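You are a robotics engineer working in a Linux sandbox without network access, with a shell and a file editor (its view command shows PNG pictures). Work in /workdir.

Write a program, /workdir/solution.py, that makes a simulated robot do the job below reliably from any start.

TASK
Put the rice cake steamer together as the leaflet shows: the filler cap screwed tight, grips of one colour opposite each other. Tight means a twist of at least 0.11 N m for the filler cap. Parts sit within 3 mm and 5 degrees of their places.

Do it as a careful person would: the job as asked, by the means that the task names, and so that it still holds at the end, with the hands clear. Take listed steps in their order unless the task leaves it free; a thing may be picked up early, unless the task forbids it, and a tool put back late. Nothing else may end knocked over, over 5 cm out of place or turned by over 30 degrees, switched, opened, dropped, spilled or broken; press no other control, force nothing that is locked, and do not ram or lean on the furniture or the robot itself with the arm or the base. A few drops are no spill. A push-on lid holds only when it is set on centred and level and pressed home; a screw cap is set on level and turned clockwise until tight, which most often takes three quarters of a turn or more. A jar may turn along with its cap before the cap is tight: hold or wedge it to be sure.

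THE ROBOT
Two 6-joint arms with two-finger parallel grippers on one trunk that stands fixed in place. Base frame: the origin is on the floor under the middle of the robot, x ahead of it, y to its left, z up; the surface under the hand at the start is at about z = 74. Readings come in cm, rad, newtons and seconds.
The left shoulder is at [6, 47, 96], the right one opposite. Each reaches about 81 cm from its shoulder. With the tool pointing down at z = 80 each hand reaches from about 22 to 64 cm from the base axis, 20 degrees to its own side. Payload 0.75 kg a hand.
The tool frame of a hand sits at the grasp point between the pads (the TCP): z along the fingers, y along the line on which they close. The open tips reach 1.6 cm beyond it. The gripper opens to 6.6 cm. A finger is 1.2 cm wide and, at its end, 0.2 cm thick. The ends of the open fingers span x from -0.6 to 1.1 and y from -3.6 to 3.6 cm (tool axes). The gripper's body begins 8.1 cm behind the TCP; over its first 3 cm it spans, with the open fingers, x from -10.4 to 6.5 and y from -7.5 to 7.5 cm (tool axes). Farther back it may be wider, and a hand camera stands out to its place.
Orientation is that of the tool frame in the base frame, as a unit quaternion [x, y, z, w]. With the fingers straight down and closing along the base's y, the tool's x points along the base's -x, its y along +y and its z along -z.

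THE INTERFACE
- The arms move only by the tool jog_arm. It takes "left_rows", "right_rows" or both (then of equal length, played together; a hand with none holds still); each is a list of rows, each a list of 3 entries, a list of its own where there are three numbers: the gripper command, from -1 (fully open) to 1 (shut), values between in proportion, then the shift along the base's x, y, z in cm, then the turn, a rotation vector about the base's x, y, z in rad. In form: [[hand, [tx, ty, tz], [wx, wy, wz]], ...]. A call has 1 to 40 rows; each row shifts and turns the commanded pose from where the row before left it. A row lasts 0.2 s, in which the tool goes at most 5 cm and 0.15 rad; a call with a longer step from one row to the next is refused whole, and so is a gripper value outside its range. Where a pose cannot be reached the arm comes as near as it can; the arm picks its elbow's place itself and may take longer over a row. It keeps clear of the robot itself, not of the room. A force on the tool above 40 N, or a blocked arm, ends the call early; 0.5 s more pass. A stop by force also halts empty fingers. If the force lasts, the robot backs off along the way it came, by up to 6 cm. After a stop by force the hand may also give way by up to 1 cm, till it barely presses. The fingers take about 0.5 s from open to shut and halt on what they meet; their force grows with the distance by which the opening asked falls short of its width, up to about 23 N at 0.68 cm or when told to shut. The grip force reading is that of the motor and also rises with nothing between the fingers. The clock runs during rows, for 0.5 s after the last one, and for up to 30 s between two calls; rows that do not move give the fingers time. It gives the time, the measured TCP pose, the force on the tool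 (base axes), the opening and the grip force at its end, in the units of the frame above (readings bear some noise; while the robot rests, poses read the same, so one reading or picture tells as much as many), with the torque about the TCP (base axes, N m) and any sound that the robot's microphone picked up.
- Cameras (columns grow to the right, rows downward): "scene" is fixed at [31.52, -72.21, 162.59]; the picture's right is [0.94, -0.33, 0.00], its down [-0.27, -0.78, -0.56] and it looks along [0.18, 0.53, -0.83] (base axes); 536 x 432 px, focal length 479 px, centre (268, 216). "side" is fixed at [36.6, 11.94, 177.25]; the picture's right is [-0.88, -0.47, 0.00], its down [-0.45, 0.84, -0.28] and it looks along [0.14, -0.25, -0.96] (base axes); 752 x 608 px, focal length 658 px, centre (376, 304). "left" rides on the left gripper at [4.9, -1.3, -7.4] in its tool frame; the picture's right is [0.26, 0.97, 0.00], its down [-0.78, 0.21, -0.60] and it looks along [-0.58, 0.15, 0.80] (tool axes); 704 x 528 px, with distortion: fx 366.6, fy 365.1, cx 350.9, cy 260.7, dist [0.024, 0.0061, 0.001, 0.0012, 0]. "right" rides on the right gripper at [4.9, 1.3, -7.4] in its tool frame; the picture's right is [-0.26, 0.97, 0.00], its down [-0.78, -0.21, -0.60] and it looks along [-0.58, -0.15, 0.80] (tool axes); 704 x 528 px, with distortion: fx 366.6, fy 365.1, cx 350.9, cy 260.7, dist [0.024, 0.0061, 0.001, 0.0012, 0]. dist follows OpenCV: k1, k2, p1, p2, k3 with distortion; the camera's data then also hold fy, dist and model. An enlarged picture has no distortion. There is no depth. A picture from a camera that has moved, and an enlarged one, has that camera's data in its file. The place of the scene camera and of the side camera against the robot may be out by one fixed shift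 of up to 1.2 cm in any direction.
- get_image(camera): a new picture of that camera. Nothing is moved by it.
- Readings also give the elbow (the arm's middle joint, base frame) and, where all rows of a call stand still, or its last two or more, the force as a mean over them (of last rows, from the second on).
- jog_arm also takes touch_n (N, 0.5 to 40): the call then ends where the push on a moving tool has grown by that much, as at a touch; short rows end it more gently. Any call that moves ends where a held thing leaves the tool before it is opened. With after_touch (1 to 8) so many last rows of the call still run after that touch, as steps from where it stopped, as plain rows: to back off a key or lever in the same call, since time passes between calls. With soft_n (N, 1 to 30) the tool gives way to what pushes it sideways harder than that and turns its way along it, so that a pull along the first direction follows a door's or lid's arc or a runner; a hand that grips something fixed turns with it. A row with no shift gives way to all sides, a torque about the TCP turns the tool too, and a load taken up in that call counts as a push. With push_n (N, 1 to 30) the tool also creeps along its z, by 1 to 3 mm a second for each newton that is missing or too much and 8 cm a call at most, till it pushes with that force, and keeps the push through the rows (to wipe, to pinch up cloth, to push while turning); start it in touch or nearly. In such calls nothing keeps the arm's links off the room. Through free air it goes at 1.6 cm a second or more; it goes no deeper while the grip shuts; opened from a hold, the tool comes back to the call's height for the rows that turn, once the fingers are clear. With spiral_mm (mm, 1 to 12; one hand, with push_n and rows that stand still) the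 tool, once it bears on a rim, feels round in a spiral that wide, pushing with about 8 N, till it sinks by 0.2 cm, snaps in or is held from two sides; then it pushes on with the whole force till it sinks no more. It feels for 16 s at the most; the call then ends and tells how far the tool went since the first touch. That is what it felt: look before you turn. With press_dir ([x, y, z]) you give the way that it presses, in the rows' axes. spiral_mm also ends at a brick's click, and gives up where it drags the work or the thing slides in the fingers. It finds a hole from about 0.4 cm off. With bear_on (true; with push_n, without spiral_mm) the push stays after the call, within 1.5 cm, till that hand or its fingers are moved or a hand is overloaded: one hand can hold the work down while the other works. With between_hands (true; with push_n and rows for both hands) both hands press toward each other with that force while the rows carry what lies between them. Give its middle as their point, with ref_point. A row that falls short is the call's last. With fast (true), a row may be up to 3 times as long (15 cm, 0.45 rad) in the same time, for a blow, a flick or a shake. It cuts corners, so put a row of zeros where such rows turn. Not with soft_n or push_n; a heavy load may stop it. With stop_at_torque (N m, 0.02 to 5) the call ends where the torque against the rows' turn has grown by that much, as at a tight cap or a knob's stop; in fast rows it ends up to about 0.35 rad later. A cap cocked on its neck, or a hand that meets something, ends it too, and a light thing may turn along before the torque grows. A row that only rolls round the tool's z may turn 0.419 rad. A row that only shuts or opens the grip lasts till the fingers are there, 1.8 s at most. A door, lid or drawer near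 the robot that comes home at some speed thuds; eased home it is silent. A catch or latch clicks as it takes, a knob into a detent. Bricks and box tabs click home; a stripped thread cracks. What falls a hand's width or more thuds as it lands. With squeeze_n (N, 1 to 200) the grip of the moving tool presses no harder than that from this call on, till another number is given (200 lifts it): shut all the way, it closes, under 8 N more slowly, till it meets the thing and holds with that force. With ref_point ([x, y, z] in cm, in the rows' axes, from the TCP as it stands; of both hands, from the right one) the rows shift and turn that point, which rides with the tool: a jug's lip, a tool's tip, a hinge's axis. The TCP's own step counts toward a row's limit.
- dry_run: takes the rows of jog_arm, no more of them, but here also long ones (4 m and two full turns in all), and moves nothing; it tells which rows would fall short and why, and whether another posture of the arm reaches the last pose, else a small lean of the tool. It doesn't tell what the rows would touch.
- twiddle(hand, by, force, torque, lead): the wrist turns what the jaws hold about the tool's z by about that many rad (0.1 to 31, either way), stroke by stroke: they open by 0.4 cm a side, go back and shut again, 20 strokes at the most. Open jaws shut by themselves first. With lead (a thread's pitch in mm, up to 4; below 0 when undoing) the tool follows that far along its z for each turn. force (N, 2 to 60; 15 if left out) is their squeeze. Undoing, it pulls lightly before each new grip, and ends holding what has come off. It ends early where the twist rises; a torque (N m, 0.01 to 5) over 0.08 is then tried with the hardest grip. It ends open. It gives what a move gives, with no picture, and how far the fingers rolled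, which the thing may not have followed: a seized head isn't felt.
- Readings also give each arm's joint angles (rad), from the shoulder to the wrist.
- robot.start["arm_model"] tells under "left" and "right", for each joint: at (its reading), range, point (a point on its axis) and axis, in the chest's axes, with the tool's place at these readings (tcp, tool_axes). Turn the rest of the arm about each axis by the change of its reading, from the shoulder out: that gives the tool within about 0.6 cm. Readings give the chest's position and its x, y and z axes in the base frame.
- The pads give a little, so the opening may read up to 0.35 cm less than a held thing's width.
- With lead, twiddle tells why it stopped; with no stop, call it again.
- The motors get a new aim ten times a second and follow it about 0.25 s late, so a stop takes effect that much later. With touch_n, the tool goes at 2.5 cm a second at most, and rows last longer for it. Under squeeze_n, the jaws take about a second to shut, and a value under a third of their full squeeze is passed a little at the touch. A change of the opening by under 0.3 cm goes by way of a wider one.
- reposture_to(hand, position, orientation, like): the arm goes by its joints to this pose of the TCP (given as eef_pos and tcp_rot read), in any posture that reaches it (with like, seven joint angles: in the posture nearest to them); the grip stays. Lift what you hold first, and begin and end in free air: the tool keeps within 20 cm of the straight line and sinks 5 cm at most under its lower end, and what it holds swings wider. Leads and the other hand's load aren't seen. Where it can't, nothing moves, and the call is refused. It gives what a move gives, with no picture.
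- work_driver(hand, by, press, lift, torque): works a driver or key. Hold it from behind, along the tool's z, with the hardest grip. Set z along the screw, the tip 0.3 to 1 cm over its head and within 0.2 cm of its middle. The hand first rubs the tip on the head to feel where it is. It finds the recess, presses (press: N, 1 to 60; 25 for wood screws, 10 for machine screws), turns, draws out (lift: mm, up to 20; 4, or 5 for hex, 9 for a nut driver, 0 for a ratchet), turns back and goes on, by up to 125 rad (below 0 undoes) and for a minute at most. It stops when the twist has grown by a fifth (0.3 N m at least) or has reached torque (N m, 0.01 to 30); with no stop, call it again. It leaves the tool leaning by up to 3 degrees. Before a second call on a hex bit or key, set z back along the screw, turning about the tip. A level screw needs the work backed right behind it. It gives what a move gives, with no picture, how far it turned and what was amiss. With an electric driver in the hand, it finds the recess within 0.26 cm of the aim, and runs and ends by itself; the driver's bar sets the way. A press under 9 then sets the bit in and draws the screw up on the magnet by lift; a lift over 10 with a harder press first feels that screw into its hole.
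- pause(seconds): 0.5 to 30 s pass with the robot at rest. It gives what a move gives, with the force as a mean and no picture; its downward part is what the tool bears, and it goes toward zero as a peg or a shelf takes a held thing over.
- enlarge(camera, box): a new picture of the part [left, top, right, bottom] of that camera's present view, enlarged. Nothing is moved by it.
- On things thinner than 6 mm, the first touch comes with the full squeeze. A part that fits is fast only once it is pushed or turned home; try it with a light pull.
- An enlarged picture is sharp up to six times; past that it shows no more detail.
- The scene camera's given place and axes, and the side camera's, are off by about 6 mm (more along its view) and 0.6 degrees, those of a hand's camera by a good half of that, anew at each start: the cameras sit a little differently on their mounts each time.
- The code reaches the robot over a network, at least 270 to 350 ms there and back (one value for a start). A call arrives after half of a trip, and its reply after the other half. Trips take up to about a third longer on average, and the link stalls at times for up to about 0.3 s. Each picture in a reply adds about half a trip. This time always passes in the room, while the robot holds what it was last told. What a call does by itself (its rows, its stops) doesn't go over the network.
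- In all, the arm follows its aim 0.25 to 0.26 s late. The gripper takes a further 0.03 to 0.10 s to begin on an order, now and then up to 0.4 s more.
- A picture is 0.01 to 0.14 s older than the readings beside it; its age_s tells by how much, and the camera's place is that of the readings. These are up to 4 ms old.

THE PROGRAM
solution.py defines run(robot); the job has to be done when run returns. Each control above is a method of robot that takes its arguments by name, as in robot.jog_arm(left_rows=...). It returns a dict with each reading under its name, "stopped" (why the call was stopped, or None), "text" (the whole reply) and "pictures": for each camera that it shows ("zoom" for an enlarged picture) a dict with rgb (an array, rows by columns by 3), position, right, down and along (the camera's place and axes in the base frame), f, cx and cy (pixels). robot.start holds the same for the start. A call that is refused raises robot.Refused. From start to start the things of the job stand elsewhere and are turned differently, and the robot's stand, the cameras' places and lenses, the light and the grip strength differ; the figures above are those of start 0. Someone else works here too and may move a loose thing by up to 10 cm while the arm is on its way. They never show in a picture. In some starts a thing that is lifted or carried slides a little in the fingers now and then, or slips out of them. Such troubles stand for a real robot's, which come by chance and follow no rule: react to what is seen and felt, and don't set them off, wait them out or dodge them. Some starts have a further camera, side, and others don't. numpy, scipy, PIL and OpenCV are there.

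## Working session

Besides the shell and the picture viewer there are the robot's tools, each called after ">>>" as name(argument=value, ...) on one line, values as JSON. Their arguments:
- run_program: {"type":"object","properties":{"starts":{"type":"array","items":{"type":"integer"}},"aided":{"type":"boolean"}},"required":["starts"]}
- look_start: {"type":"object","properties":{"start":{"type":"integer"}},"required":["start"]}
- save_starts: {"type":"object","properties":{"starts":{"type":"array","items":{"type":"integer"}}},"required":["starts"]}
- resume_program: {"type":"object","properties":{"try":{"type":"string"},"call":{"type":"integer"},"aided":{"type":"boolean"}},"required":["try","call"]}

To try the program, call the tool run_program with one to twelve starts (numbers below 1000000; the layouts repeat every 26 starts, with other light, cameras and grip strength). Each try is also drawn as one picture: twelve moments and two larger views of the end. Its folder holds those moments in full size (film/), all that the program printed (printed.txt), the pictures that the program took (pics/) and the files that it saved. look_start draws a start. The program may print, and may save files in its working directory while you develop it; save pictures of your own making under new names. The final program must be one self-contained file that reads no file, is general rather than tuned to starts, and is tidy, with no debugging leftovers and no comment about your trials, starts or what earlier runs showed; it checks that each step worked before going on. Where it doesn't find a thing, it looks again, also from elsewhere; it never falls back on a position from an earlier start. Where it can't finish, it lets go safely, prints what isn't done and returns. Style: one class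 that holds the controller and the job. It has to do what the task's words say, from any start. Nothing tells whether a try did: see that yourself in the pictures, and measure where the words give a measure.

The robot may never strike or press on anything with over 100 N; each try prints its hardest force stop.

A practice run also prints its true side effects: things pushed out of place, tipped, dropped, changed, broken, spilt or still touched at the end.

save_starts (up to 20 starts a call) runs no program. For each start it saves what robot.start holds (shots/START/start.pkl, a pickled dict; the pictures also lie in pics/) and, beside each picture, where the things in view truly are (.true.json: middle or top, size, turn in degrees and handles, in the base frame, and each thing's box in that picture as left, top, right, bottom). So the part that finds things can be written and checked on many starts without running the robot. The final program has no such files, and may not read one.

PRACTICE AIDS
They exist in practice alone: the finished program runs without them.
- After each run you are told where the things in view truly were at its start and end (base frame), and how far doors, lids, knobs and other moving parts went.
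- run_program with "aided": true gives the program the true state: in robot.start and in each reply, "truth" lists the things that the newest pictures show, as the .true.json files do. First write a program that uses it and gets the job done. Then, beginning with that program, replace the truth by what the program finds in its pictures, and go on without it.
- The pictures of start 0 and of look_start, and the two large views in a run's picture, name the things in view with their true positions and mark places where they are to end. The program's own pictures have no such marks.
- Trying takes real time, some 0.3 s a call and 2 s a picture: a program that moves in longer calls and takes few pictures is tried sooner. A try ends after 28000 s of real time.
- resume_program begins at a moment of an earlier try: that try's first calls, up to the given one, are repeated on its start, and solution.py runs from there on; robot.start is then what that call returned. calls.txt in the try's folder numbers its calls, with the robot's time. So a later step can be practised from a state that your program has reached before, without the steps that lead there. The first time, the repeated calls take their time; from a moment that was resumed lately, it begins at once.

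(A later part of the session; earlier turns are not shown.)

```bash
cd /workdir; grep -v "^[0-9]* *\(  \)\?#" runs/016_start10/log.txt | cut -c1-230 | sed -n '22,200p'
```

```text
218   steer True from (0.20 0.01 0.83) to (-0.01 0.01 0.00) 4s rot 0.3 F [2.3, 0.1, 3.5] 
222   open 1.68
241   steer True from (0.04 0.07 1.05) to (0.09 0.04 -0.09) 10s rot 0.4 F [0.7, 0.2, 1.1] true (56.80 -14.40 82.70) tilt 0.0
247   steer True from (0.09 0.04 1.26) to (-0.12 -0.04 -0.14) 6s rot 0.6 F [-2.6, -2.0, 2.2] true (56.60 -14.40 81.20) tilt 0.0
247   ENTER guard True
253   steer True from (-0.02 -0.02 0.66) to (0.10 0.05 0.05) 3s rot 0.3 F [-0.7, -2.2, 5.7] true (56.70 -14.40 78.60) tilt 0.0
263 DRAG right (56.61 -14.65 74.00) > (56.36 -39.17 74.00) cost 2.0
288 HOP left lid (56.26 8.18 74.00) > (53.56 0.03 74.00) tilt 28 swing 0 0 effort 5.9
304   steer True from (-0.06 0.15 0.55) to (-0.04 -0.06 -0.25) 3s rot 0.4 F [-9.1, 6.6, 2.7] 
308   open 2.37
317   steer True from (-0.16 0.04 0.63) to (0.13 0.05 0.06) 4s rot 0.5 F [-4.9, 5.4, 3.4] true (53.70 0.10 74.00) tilt 0.0
331 INSTALL right lid (53.65 0.07 74.00) > (55.71 -38.29 81.50) tilt 28 swing 0 0 effort 6.2
347   steer True from (-0.09 0.00 0.99) to (-0.07 0.05 -0.65) 6s rot 0.7 F [1.7, 1.2, 2.3] 
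350   open 3.29
372   steer True from (-0.07 0.01 1.05) to (-0.03 0.07 -0.19) 11s rot 0.2 F [1.2, 0.6, -0.1] true (55.90 -38.00 82.30) tilt 1.0
377   steer False from (-0.03 0.07 1.06) to (0.17 -0.01 0.75) 4s rot 0.7 F [-7.1, -2.6, 10.2] true (56.00 -38.10 82.00) tilt 3.0
377   ENTER lid False
391   steer True from (-0.24 -0.12 0.93) to (0.06 -0.00 -0.01) 6s rot 0.4 F [-2.9, -0.2, -0.1] true (55.90 -38.20 82.50) tilt 2.0
395   steer False from (0.06 -0.00 1.24) to (0.15 0.08 0.72) 4s rot 0.7 F [-4.7, 1.2, 8.6] true (56.00 -38.10 82.00) tilt 3.0
395   ENTER lid False
398 SETBACK RuntimeError('the lid does not go in') []
412   steer False from (0.04 -0.16 0.98) to (0.24 -0.06 0.26) 7s rot 0.3 F [-4.5, 2.0, 8.1] true (55.90 -65.90 74.00) tilt 0.0
422 INSTALL right lid (55.95 -65.88 74.00) > (55.73 -38.29 81.50) tilt 0 swing 36 0 effort 4.6
441   steer True from (0.47 -0.26 1.62) to (-0.08 0.05 -0.32) 10s rot 0.5 F [-0.3, -0.1, 1.8] 
445   open 2.37
463   steer True from (-0.12 -0.21 1.13) to (0.03 -0.02 -0.13) 8s rot 0.2 F [-9.5, -1.7, -1.8] true (55.90 -38.10 82.60) tilt 0.0
469   steer True from (0.03 -0.02 1.12) to (0.01 0.02 -0.02) 6s rot 0.0 F [-7.7, -1.2, -1.0] true (55.90 -38.10 81.50) tilt 0.0
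469   ENTER lid True
477 INSTALL right cap (33.81 -1.95 74.00) > (55.88 -38.24 83.50) tilt 0 swing 0 0 effort 4.3
493   steer True from (0.02 -0.07 0.94) to (-0.01 0.07 -0.18) 6s rot 0.2 F [-2.8, -4.1, 1.6] 
497   open 3.38
517   steer True from (-0.09 0.07 0.99) to (0.00 0.04 -0.07) 6s rot 0.5 F [0.3, 0.1, 2.2] true (56.00 -37.90 84.75) tilt 0.0
520   steer True from (0.00 0.04 0.50) to (0.03 -0.08 0.03) 3s rot 0.4 F [-0.5, 0.4, 6.8] true (56.00 -38.00 84.25) tilt 0.0
520   ENTER cap True
529   jog right 5.0 0.12 STOP  roll 2.54 (55.89 -38.25 85.95) F [-1.6, -1.2, 8.9] tau 0.05 open 3.38 ('cap', 91.0, [56.0, -38.0, 85.0]) ('lid', -168.0, [56.0, -38.0, 84.4])
550   steer True from (-0.01 -0.04 0.85) to (-0.09 -0.01 -0.05) 3s rot 0.1 F [2.5, -0.6, 2.6] 
560   jog right 5.0 0.12 STOP  roll 2.54 (55.96 -38.13 85.60) F [2.5, 0.0, 13.3] tau 0.03 open 3.38 ('cap', 156.0, [56.0, -37.8, 84.8]) ('lid', -168.0, [56.0, -37.8, 84.4])
580   steer True from (-0.19 -0.06 0.78) to (0.06 0.07 0.01) 3s rot 0.2 F [-4.7, -1.4, 0.7] 
591   jog right 5.0 0.12 STOP  roll 2.54 (56.41 -37.79 85.74) F [-4.3, -1.6, 7.7] tau 0.08 open 3.43 ('cap', -136.0, [56.4, -37.6, 84.6]) ('lid', -169.0, [56.4, -37.6, 84.4])
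610   steer True from (-0.09 0.02 0.88) to (0.02 0.05 0.02) 3s rot 0.2 F [1.6, 1.4, 2.9] 
618   jog right 5.0 0.12 STOP stopped in row 27 (right hand): the torque grew by the amount asked; the commanded pose is roll 0.76 (56.39 -37.68 85.63) F [-3.3, -0.7, -1.2] tau -0.06 open 3.38 ('cap', 34.0, [56.5, -37.5, 84.5]) ('
620   jog right 5.0 STOP  roll 0.90 (56.52 -37.78 85.57) F [4.1, -1.3, 11.8] tau 0.21 open 3.38 ('cap', 33.0, [56.5, -37.5, 84.5]) ('lid', -168.0, [56.5, -37.5, 84.4])
622   jog right 5.0 STOP  roll 1.06 (56.51 -37.80 85.57) F [4.2, -1.1, 5.0] tau 0.23 open 3.38 ('cap', 25.0, [56.5, -37.5, 84.5]) ('lid', -168.0, [56.5, -37.5, 84.4])
631 INSTALL right seal (34.71 -20.75 74.00) > (61.28 -40.85 82.83) tilt 10 swing 0 -12 effort 7.0
645   steer True from (0.07 0.17 0.94) to (0.00 -0.08 0.00) 4s rot 0.2 F [0.5, 0.9, 3.0] 
649   open 3.68
668   steer True from (-0.06 -0.06 1.02) to (0.02 0.02 -0.08) 8s rot 0.3 F [1.8, 0.3, 0.6] true (61.40 -40.60 87.40) tilt 1.0
674   steer True from (0.02 0.02 1.27) to (-0.03 -0.05 -0.11) 6s rot 0.3 F [2.5, 0.7, 2.3] true (61.40 -40.70 86.00) tilt 1.0
674   ENTER seal True
681   steer False from (0.04 -0.01 0.66) to (0.18 0.00 0.19) 4s rot 0.6 F [-3.7, -1.6, 10.8] true (61.50 -40.70 82.90) tilt 0.0
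689 INSTALL right seal (42.00 -25.31 74.00) > (59.62 -32.78 82.83) tilt 10 swing -12 12 effort 7.1
703   steer True from (-0.01 -0.07 0.85) to (0.03 0.07 -0.10) 4s rot 0.4 F [0.9, 1.5, 1.9] 
706   open 3.59
726   steer True from (-0.06 -0.16 0.97) to (0.01 -0.02 -0.38) 9s rot 0.3 F [-8.7, -2.1, -0.5] true (59.70 -32.70 87.10) tilt 1.0
730   steer True from (0.01 -0.02 0.97) to (-0.13 -0.04 -0.20) 4s rot 0.3 F [-8.4, -2.3, -1.3] true (59.50 -32.70 85.90) tilt 1.0
730   ENTER seal True
738   steer False from (0.04 0.15 0.70) to (0.08 0.14 0.30) 4s rot 0.7 F [-4.3, 0.3, 11.5] true (59.60 -32.50 83.00) tilt 2.0
747 INSTALL right seal (41.90 -18.28 74.00) > (53.40 -42.52 82.83) tilt 0 swing 0 24 effort 6.8
765   steer True from (0.31 0.14 1.04) to (-0.12 0.03 -0.21) 9s rot 0.8 F [-6.1, -2.3, 8.7] 
768   open 3.68
790   steer True from (-0.10 -0.11 1.05) to (0.01 0.03 -0.35) 11s rot 0.1 F [-1.3, 0.9, 0.3] true (53.50 -42.30 87.10) tilt 1.0
793   steer False from (0.01 0.03 1.00) to (0.08 0.04 0.89) 3s rot 0.4 F [-1.5, -0.2, 9.4] true (53.50 -42.30 87.00) tilt 1.0
793   ENTER seal False
813   steer True from (-0.05 -0.10 1.02) to (-0.13 -0.09 -0.33) 11s rot 0.3 F [-3.8, 0.0, 1.3] true (53.40 -42.40 87.10) tilt 1.0
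817   steer True from (-0.13 -0.09 1.02) to (-0.07 0.02 0.01) 4s rot 0.5 F [-4.0, -1.7, 2.1] true (53.50 -42.30 86.10) tilt 5.0
817   ENTER seal True
825   steer False from (0.00 0.00 0.99) to (0.02 0.04 0.26) 4s rot 0.2 F [-1.8, -0.9, 13.4] true (53.50 -42.30 83.00) tilt 5.0
832 INSTALL right seal (42.37 -7.39 74.00) > (51.67 -34.48 82.83) tilt 0 swing 0 -24 effort 6.8
848   steer True from (-0.02 0.11 1.03) to (-0.03 -0.09 -0.22) 6s rot 0.1 F [-8.1, -8.1, 4.0] 
852   open 3.63
872   steer True from (-0.23 0.16 0.93) to (0.09 -0.08 -0.10) 9s rot 0.2 F [0.4, -1.0, 0.7] true (51.80 -34.40 87.40) tilt 2.0
875   steer False from (0.09 -0.08 1.25) to (0.04 0.03 0.91) 3s rot 0.3 F [0.4, 0.9, 7.2] true (51.70 -34.30 87.00) tilt 1.0
875   ENTER seal False
890   steer True from (-0.18 -0.10 1.00) to (-0.01 -0.06 -0.09) 6s rot 0.4 F [-3.8, -0.8, 0.9] true (51.60 -34.40 87.40) tilt 2.0
894   steer True from (-0.01 -0.06 1.26) to (-0.04 -0.03 -0.00) 4s rot 0.4 F [1.9, 0.1, 2.9] true (51.60 -34.30 86.10) tilt 1.0
894   ENTER seal True
902   steer False from (0.01 0.04 0.72) to (0.11 0.03 0.26) 4s rot 0.4 F [1.1, -0.6, 15.4] true (51.70 -34.30 83.00) tilt 1.0
911 INSTALL right tube (41.95 -35.42 75.20) > (61.41 -40.48 84.03) tilt 10 swing 12 0 effort 4.6
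924   steer True from (0.14 -0.02 0.87) to (-0.07 -0.02 -0.05) 4s rot 0.6 F [0.7, 0.1, 4.0] 
928   open 2.62
945   steer True from (-0.17 -0.18 1.14) to (0.00 -0.03 0.06) 6s rot 0.4 F [15.1, 1.2, 2.7] true (61.50 -40.30 87.70) tilt 1.0
950   steer True from (0.00 -0.03 1.41) to (-0.04 0.04 -0.14) 4s rot 0.0 F [13.8, 1.0, 1.2] true (61.40 -40.20 86.10) tilt 1.0
950   ENTER tube True
965   steer True from (0.09 0.01 0.76) to (0.06 0.00 0.06) 13s rot 0.5 F [9.9, -1.1, 5.8] true (61.40 -40.20 84.10) tilt 1.0
973 INSTALL right tube (40.10 -41.10 75.20) > (59.74 -32.38 84.03) tilt 10 swing 24 0 effort 4.6
985   steer True from (0.10 0.03 0.79) to (-0.05 0.03 0.01) 3s rot 0.1 F [1.3, -0.1, 3.3] 
989   open 2.65
1007   steer True from (0.00 -0.21 0.61) to (-0.03 -0.02 -1.00) 8s rot 0.3 F [7.9, 1.6, 1.6] true (59.90 -32.20 86.60) tilt 1.0
1008   steer True from (-0.03 -0.02 0.35) to (0.02 0.01 0.08) 2s rot 0.1 F [9.2, 2.6, 2.5] true (59.90 -32.20 86.30) tilt 1.0
1008   ENTER tube True
1033   steer False from (0.07 0.02 1.16) to (0.04 -0.03 0.10) 22s rot 0.3 F [0.4, -0.6, 7.0] true (59.80 -32.20 84.10) tilt 1.0
1041 INSTALL right tube (38.40 -46.84 75.20) > (53.43 -42.11 84.03) tilt 0 swing 24 0 effort 3.8
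1054   steer True from (0.24 0.08 1.05) to (-0.09 -0.04 -0.14) 4s rot 0.1 F [-1.0, -0.7, 3.4] 
1058   open 2.62
1086   steer True from (-0.05 0.02 1.10) to (-0.08 0.19 -0.03) 18s rot 0.3 F [0.2, 0.5, 0.4] true (53.40 -41.70 87.60) tilt 1.0
1092   steer True from (-0.08 0.19 1.32) to (0.02 -0.05 0.05) 6s rot 0.3 F [1.6, 0.3, 2.9] true (53.50 -42.00 86.30) tilt 1.0
1092   ENTER tube True
1099   steer True from (-0.01 0.01 0.62) to (0.04 -0.01 -0.14) 4s rot 0.4 F [6.5, 1.0, 12.3] true (53.50 -42.00 84.10) tilt 1.0
1107 INSTALL right tube (36.64 -52.57 75.20) > (51.77 -34.07 84.03) tilt 0 swing 0 0 effort 3.7
1121   steer True from (-0.04 -0.06 0.90) to (0.01 -0.02 -0.01) 4s rot 0.1 F [0.5, -0.6, 3.5] 
1125   open 2.69
1154   steer True from (0.00 -0.04 1.18) to (0.02 0.00 0.02) 20s rot 0.1 F [-8.5, -1.7, -3.6] true (51.80 -33.90 87.60) tilt 0.0
1162   steer True from (0.02 0.00 1.37) to (0.03 0.01 -0.06) 7s rot 0.2 F [1.3, 0.2, 2.7] true (51.80 -33.90 86.20) tilt 1.0
1162   ENTER tube True
1166   steer True from (-0.15 0.01 0.47) to (-0.08 0.05 0.08) 2s rot 0.3 F [-2.7, -0.3, 5.2] true (51.80 -33.90 84.10) tilt 0.0
1174 HOP left grip (36.19 18.01 74.00) > (34.41 -1.12 74.00) tilt 0 swing 0 0 effort 3.7
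1189   steer True from (-0.00 -0.02 0.84) to (0.04 0.08 -0.04) 3s rot 0.3 F [1.5, -0.8, 3.3] 
1193   open 3.54
1203   steer True from (0.07 0.13 0.87) to (0.03 -0.11 0.06) 3s rot 0.3 F [-1.2, 2.2, 3.8] true (34.50 -1.10 74.05) tilt 2.0
1209 INSTALL right grip (34.32 -1.13 74.00) > (61.44 -40.45 84.53) tilt 20 swing 0 36 effort 9.1
1231   steer True from (0.16 -0.22 0.75) to (0.11 -0.00 -0.16) 7s rot 0.6 F [-0.9, -2.1, 2.0] 
1235   open 3.54
1257   steer True from (0.04 -0.11 1.63) to (-0.04 0.01 -0.06) 8s rot 0.5 F [13.5, -0.5, 2.8] true (61.30 -40.20 96.25) tilt 0.0
1263   steer True from (-0.04 0.01 1.29) to (0.06 -0.03 -0.25) 6s rot 0.6 F [13.5, 0.0, 2.7] true (61.40 -40.20 94.75) tilt 1.0
1263   ENTER grip True
1269   steer True from (-0.15 -0.14 0.08) to (-0.15 -0.14 0.08) 0s rot 0.0 F [2.3, 0.6, 3.5] true (61.30 -40.40 84.65) tilt 0.0
1288 SETBACK RuntimeError('the grip does not sit in its place') []
1292 INSTALL right grip (61.49 -40.46 84.60) > (61.46 -40.39 84.53) tilt 20 swing 72 36 effort 12.1
1313   steer False from (-0.11 0.16 1.13) to (0.00 0.02 0.71) 12s rot 0.6 F [-10.0, -0.4, 8.4] 
1313 SETBACK RuntimeError('the fingers missed the grip') []
1316 SEARCH grip (61.36 -40.60 84.06)
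1331   found (61.44 -40.34 84.61) (array([ 61.4 , -40.4 ,  84.05]), 0)
1331 INSTALL right grip (61.44 -40.34 84.61) > (61.46 -40.32 84.53) tilt 20 swing 72 36 effort 12.1
1352   steer False from (-0.08 0.09 1.13) to (0.03 -0.01 0.70) 10s rot 0.8 F [-7.7, 0.3, 6.9] 
1352 SETBACK RuntimeError('the fingers missed the grip') []
1356 SEARCH grip (61.35 -40.60 84.04)
1370   found (61.47 -40.36 84.64) (array([ 61.4 , -40.4 ,  84.05]), 0)
1370 INSTALL right grip (61.47 -40.36 84.64) > (61.46 -40.35 84.53) tilt 20 swing 72 36 effort 12.1
1384   steer False from (-0.02 0.01 1.08) to (0.06 -0.00 0.64) 3s rot 0.9 F [10.7, -2.4, 15.8] 
1384 SETBACK RuntimeError('the fingers missed the grip') []
1388 SEARCH grip (61.36 -40.62 84.05)
1401   found (61.47 -40.36 84.62) (array([ 61.4 , -40.4 ,  84.05]), 0)
1401 INSTALL right grip (61.47 -40.36 84.62) > (61.47 -40.34 84.53) tilt 20 swing 72 36 effort 12.1
1414   steer False from (0.15 0.10 0.86) to (0.11 -0.00 0.67) 2s rot 1.1 F [12.2, -1.1, 14.2] 
1414 SETBACK RuntimeError('the fingers missed the grip') []
1417 SEARCH grip (61.33 -40.59 84.01)
1431   found (61.46 -40.35 84.57) (array([ 61.4 , -40.4 ,  84.05]), 0)
1431 INSTALL right grip (61.46 -40.35 84.57) > (61.51 -40.33 84.53) tilt 20 swing 72 36 effort 12.2
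1445   steer False from (0.07 -0.05 0.80) to (0.10 -0.09 0.70) 3s rot 0.8 F [8.6, -3.6, 15.7] 
1445 SETBACK RuntimeError('the fingers missed the grip') []
1448 SEARCH grip (61.35 -40.60 84.06)
1462   found (61.44 -40.34 84.65) (array([ 61.4 , -40.4 ,  84.05]), 0)
1462 INSTALL right grip (61.44 -40.34 84.65) > (61.44 -40.33 84.53) tilt 20 swing 72 36 effort 12.1
1474   steer False from (-0.09 0.14 0.94) to (0.01 0.14 0.72) 2s rot 0.9 F [10.2, -1.0, 14.3] 
1474 SETBACK RuntimeError('the fingers missed the grip') []
1478 SEARCH grip (61.33 -40.61 84.05)
1492   found (61.48 -40.34 84.03) (array([ 61.4 , -40.4 ,  84.05]), 0)
1492 INSTALL right grip (38.71 6.18 74.00) > (59.93 -32.28 84.53) tilt 28 swing 0 -72 effort 11.7
1512   steer True from (-0.06 -0.01 0.86) to (0.03 -0.01 -0.11) 6s rot 0.3 F [1.4, 2.3, 1.4] 
1515   open 3.61
1539   steer True from (-0.04 0.00 1.65) to (0.05 0.01 -0.02) 11s rot 0.5 F [13.4, 6.1, 2.7] true (59.70 -32.10 96.35) tilt 0.0
1543   steer True from (0.05 0.01 1.33) to (-0.02 0.05 -0.29) 4s rot 0.4 F [15.2, 6.4, 2.8] true (59.70 -32.00 94.75) tilt 0.0
1543   ENTER grip True
1550   steer True from (-0.06 -0.07 0.12) to (-0.06 -0.12 -0.20) 2s rot 0.4 F [-2.4, -1.5, 1.4] true (59.90 -32.10 84.35) tilt 1.0
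1559 HOP left grip (46.71 25.63 74.00) > (34.41 -1.12 74.00) tilt 0 swing -36 0 effort 3.9
1578   steer True from (-0.06 -0.04 0.84) to (0.05 0.04 0.08) 4s rot 0.3 F [0.8, -0.5, 1.9] 
1582   open 3.63
1594   steer False from (-0.01 -0.03 0.60) to (0.02 0.02 0.12) 4s rot 0.2 F [-3.4, 3.4, 6.6] true (34.60 -1.10 74.05) tilt 0.0
1599 INSTALL right grip (34.41 -1.16 74.00) > (53.36 -42.12 84.53) tilt 0 swing 0 0 effort 4.3
1619   steer True from (-0.03 -0.06 0.86) to (0.00 -0.00 -0.37) 4s rot 0.3 F [-0.1, -0.9, 0.9] 
1622   open 3.63
1639   steer True from (-0.06 0.07 0.98) to (-0.02 -0.03 0.07) 4s rot 0.2 F [2.7, -1.0, 2.9] true (53.40 -41.80 96.45) tilt 1.0
1645   steer True from (-0.02 -0.03 1.42) to (0.03 0.06 0.04) 6s rot 0.3 F [2.9, 0.0, 3.0] true (53.50 -41.80 95.05) tilt 1.0
1645   ENTER grip True
1655   steer True from (-0.03 0.01 0.62) to (-0.13 0.01 -0.22) 4s rot 0.2 F [-0.5, 0.2, 1.9] true (53.30 -41.90 84.35) tilt 1.0
1664 HOP left grip (48.48 31.97 74.00) > (34.41 -1.12 74.00) tilt 0 swing 0 0 effort 3.7
1680   steer True from (-0.01 0.07 0.72) to (-0.02 0.02 -0.07) 4s rot 0.6 F [-2.0, 1.3, 1.7] 
1684   open 3.54
1697   steer True from (-0.13 0.17 0.70) to (0.05 -0.04 0.07) 6s rot 0.5 F [-2.2, 4.8, 4.0] true (34.60 -1.00 74.05) tilt 2.0
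1703 INSTALL right grip (34.38 -1.12 74.00) > (51.80 -34.02 84.53) tilt 0 swing 0 0 effort 4.4
1722   steer True from (0.01 -0.02 0.91) to (-0.04 -0.04 -0.01) 3s rot 0.2 F [0.5, 0.2, 1.9] 
1726   open 3.54
1747   steer True from (0.09 0.05 0.92) to (-0.01 0.01 -0.84) 8s rot 0.5 F [3.0, 1.1, 0.0] true (51.60 -33.80 95.55) tilt 3.0
1748   steer True from (-0.01 0.01 0.51) to (-0.11 -0.02 0.00) 1s rot 0.2 F [9.2, 1.9, 3.6] true (51.50 -33.80 95.05) tilt 3.0
1748   ENTER grip True
1757   steer True from (0.04 0.02 0.82) to (-0.03 -0.04 -0.01) 3s rot 0.1 F [0.8, -0.3, 4.6] true (51.80 -33.90 84.65) tilt 2.0
1774 SETBACK RuntimeError('the grip does not sit in its place') []
1778 INSTALL right grip (51.62 -34.17 84.67) > (51.69 -34.05 84.53) tilt 0 swing -36 0 effort 4.8
1781 SETBACK RuntimeError('the grip is not where it was') []
```

```bash
cd /workdir; cat runs/016_start13/log.txt | cut -c1-230 | sed -n '1,60p'
```

```text
165 SURVEY [ 35.2  -59.84  74.5   70.16] real 337
165    left (1.11 0.58 -3.45 -3.82 0.33 -72.35) (-0.02 0.04 -0.06) (-0.35 -0.06 0.37) (0.94 0.99 1.07)
165    right (-9.60 1.07 -11.05 29.67 -19.58 -103.50) (-0.48 -0.22 0.14) (0.03 -0.41 -0.04) (0.86 0.99 1.18)
165    cap  (39.45 3.78 74.00) err (0.05 -0.12 0.05)
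165    grip green (42.97 52.31 74.00) err (0.07 -0.09 0.05)
165    grip green (43.98 11.36 74.00) err (0.08 -0.04 0.05)
165    grip purple (65.99 46.71 74.00) err (-0.01 -0.09 0.05)
165    grip purple (42.27 27.77 74.00) err (0.07 -0.13 0.05)
165    tube  (46.80 -29.90 75.20) err (0.10 -0.20 0.00)
165    tube  (44.32 -24.40 75.20) err (0.12 -0.10 0.00)
165    tube  (41.78 -18.90 75.20) err (-0.02 -0.10 0.00)
165    tube  (49.29 -35.34 75.20) err (0.09 -0.14 0.00)
165    pot  (61.57 4.95 74.00) err (0.07 -0.05 0.05)
165    lid  (64.08 30.13 74.00) err (0.08 -0.07 0.00)
165    guard  (66.72 -25.33 74.00) err (0.12 -0.13 0.00)
165    seal  (47.38 -6.72 74.00) err (0.08 -0.12 0.00)
165    seal  (62.61 -9.24 74.00) err (0.11 -0.04 0.00)
165    seal  (43.79 19.18 74.00) err (0.09 -0.02 0.00)
165    seal  (40.38 -8.41 74.00) err (0.08 -0.01 0.00)
165 ROUTES ([array([61.  , -4.04, 74.  ]), array([ 65.  , -42.04,  74.  ])], [array([ 51.  , -52.04,  74.  ])]) real 509
165 HOP right seal (62.61 -9.24 74.00) > (41.10 -37.94 74.00) tilt 36 swing 0 -48 effort 6.7
204   #35 see confirm seal (62.68 -9.24 74.00) chg (0.07 -0.01 0.00) err (0.18 -0.04 0.00) lean 0.0/0.0 sh 0.86 n 42 sc 0.91 seen 0.82
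207   #36 see confirm seal (62.62 -9.26 74.00) chg (-0.05 -0.01 0.00) err (0.12 -0.06 0.00) lean 0.0/0.0 sh 0.70 n 40 sc 0.90 seen 1.00
216   steer False from (0.19 0.09 1.02) to (0.06 0.06 0.11) 7s rot 0.3 F [0.2, 0.6, 7.6] 
216 SETBACK RuntimeError('the fingers missed the seal') []
219 SEARCH seal (62.62 -9.26 74.00)
230   found (62.72 -9.16 74.00) (array([62.5, -9.2, 74. ]), 0)
230 HOP right seal (62.72 -9.16 74.00) > (41.10 -37.94 74.00) tilt 36 swing 0 -48 effort 6.8
234   #40 see confirm seal (62.64 -9.25 74.00) chg (-0.08 -0.09 0.00) err (0.14 -0.05 0.00) lean 0.0/0.0 sh 0.90 n 47 sc 0.80 seen 0.87
237   #41 see confirm seal (62.60 -9.25 74.00) chg (-0.04 -0.01 0.00) err (0.10 -0.05 0.00) lean 0.0/0.0 sh 0.70 n 40 sc 0.95 seen 1.00
249   steer False from (0.11 0.04 0.96) to (0.04 -0.00 0.11) 10s rot 0.3 F [-3.6, -3.7, 8.4] 
249 SETBACK RuntimeError('the fingers missed the seal') []
252 SEARCH seal (62.60 -9.25 74.00)
263   found (62.70 -9.15 74.00) (array([62.5, -9.2, 74. ]), 0)
263 HOP right seal (62.70 -9.15 74.00) > (41.10 -37.94 74.00) tilt 36 swing 0 -48 effort 6.8
267   #45 see confirm seal (62.65 -9.27 74.00) chg (-0.05 -0.12 0.00) err (0.15 -0.07 0.00) lean 0.0/0.0 sh 0.88 n 46 sc 0.81 seen 0.87
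270   #46 see confirm seal (62.61 -9.27 74.00) chg (-0.04 -0.00 0.00) err (0.11 -0.07 0.00) lean 0.0/0.0 sh 0.68 n 39 sc 0.94 seen 1.00
283   steer False from (-0.01 0.05 1.03) to (0.08 -0.00 0.09) 12s rot 0.4 F [3.9, 2.1, 6.7] 
283 SETBACK RuntimeError('the fingers missed the seal') []
287 SEARCH seal (62.61 -9.27 74.00)
297   found (62.71 -9.17 74.00) (array([62.5, -9.2, 74. ]), 0)
297 HOP right seal (62.71 -9.17 74.00) > (41.10 -37.94 74.00) tilt 36 swing 0 -48 effort 6.8
301   #50 see confirm seal (62.65 -9.23 74.00) chg (-0.06 -0.06 0.00) err (0.15 -0.03 0.00) lean 0.0/0.0 sh 0.83 n 43 sc 0.90 seen 0.82
304   #51 see confirm seal (62.60 -9.26 74.00) chg (-0.05 -0.02 0.00) err (0.10 -0.06 0.00) lean 0.0/0.0 sh 0.65 n 37 sc 0.93 seen 1.00
313   steer False from (0.05 0.01 0.91) to (0.05 0.05 0.13) 7s rot 0.4 F [-11.9, -6.5, 6.9] 
313 SETBACK RuntimeError('the fingers missed the seal') []
317 SEARCH seal (62.60 -9.26 74.00)
327   found (62.70 -9.16 74.00) (array([62.5, -9.2, 74. ]), 0)
327 HOP right seal (62.70 -9.16 74.00) > (41.10 -37.94 74.00) tilt 36 swing 0 -48 effort 6.8
332   #55 see confirm seal (62.68 -9.23 74.00) chg (-0.02 -0.08 0.00) err (0.18 -0.03 0.00) lean 0.0/0.0 sh 0.76 n 39 sc 0.89 seen 0.82
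334   #56 see confirm seal (62.63 -9.28 74.00) chg (-0.05 -0.05 0.00) err (0.13 -0.08 0.00) lean 0.0/0.0 sh 0.68 n 39 sc 0.95 seen 1.00
345   steer False from (-0.16 -0.09 0.77) to (0.03 -0.00 0.07) 9s rot 0.4 F [6.8, 4.1, 7.9] 
345 SETBACK RuntimeError('the fingers missed the seal') []
348 SEARCH seal (62.63 -9.28 74.00)
359   found (62.73 -9.18 74.00) (array([62.5, -9.2, 74. ]), 0)
359 HOP right seal (62.73 -9.18 74.00) > (41.10 -37.94 74.00) tilt 36 swing 0 -48 effort 6.8
363   #60 see confirm seal (62.67 -9.26 74.00) chg (-0.05 -0.08 0.00) err (0.17 -0.06 0.00) lean 0.0/0.0 sh 0.86 n 43 sc 0.81 seen 0.83
366   #61 see confirm seal (62.60 -9.28 74.00) chg (-0.08 -0.02 0.00) err (0.10 -0.08 0.00) lean 0.0/0.0 sh 0.70 n 40 sc 0.95 seen 1.00
375   steer False from (0.07 -0.08 0.96) to (0.09 0.06 0.11) 7s rot 0.0 F [-8.0, -5.9, 8.6] 
375 SETBACK RuntimeError('the fingers missed the seal') []
```

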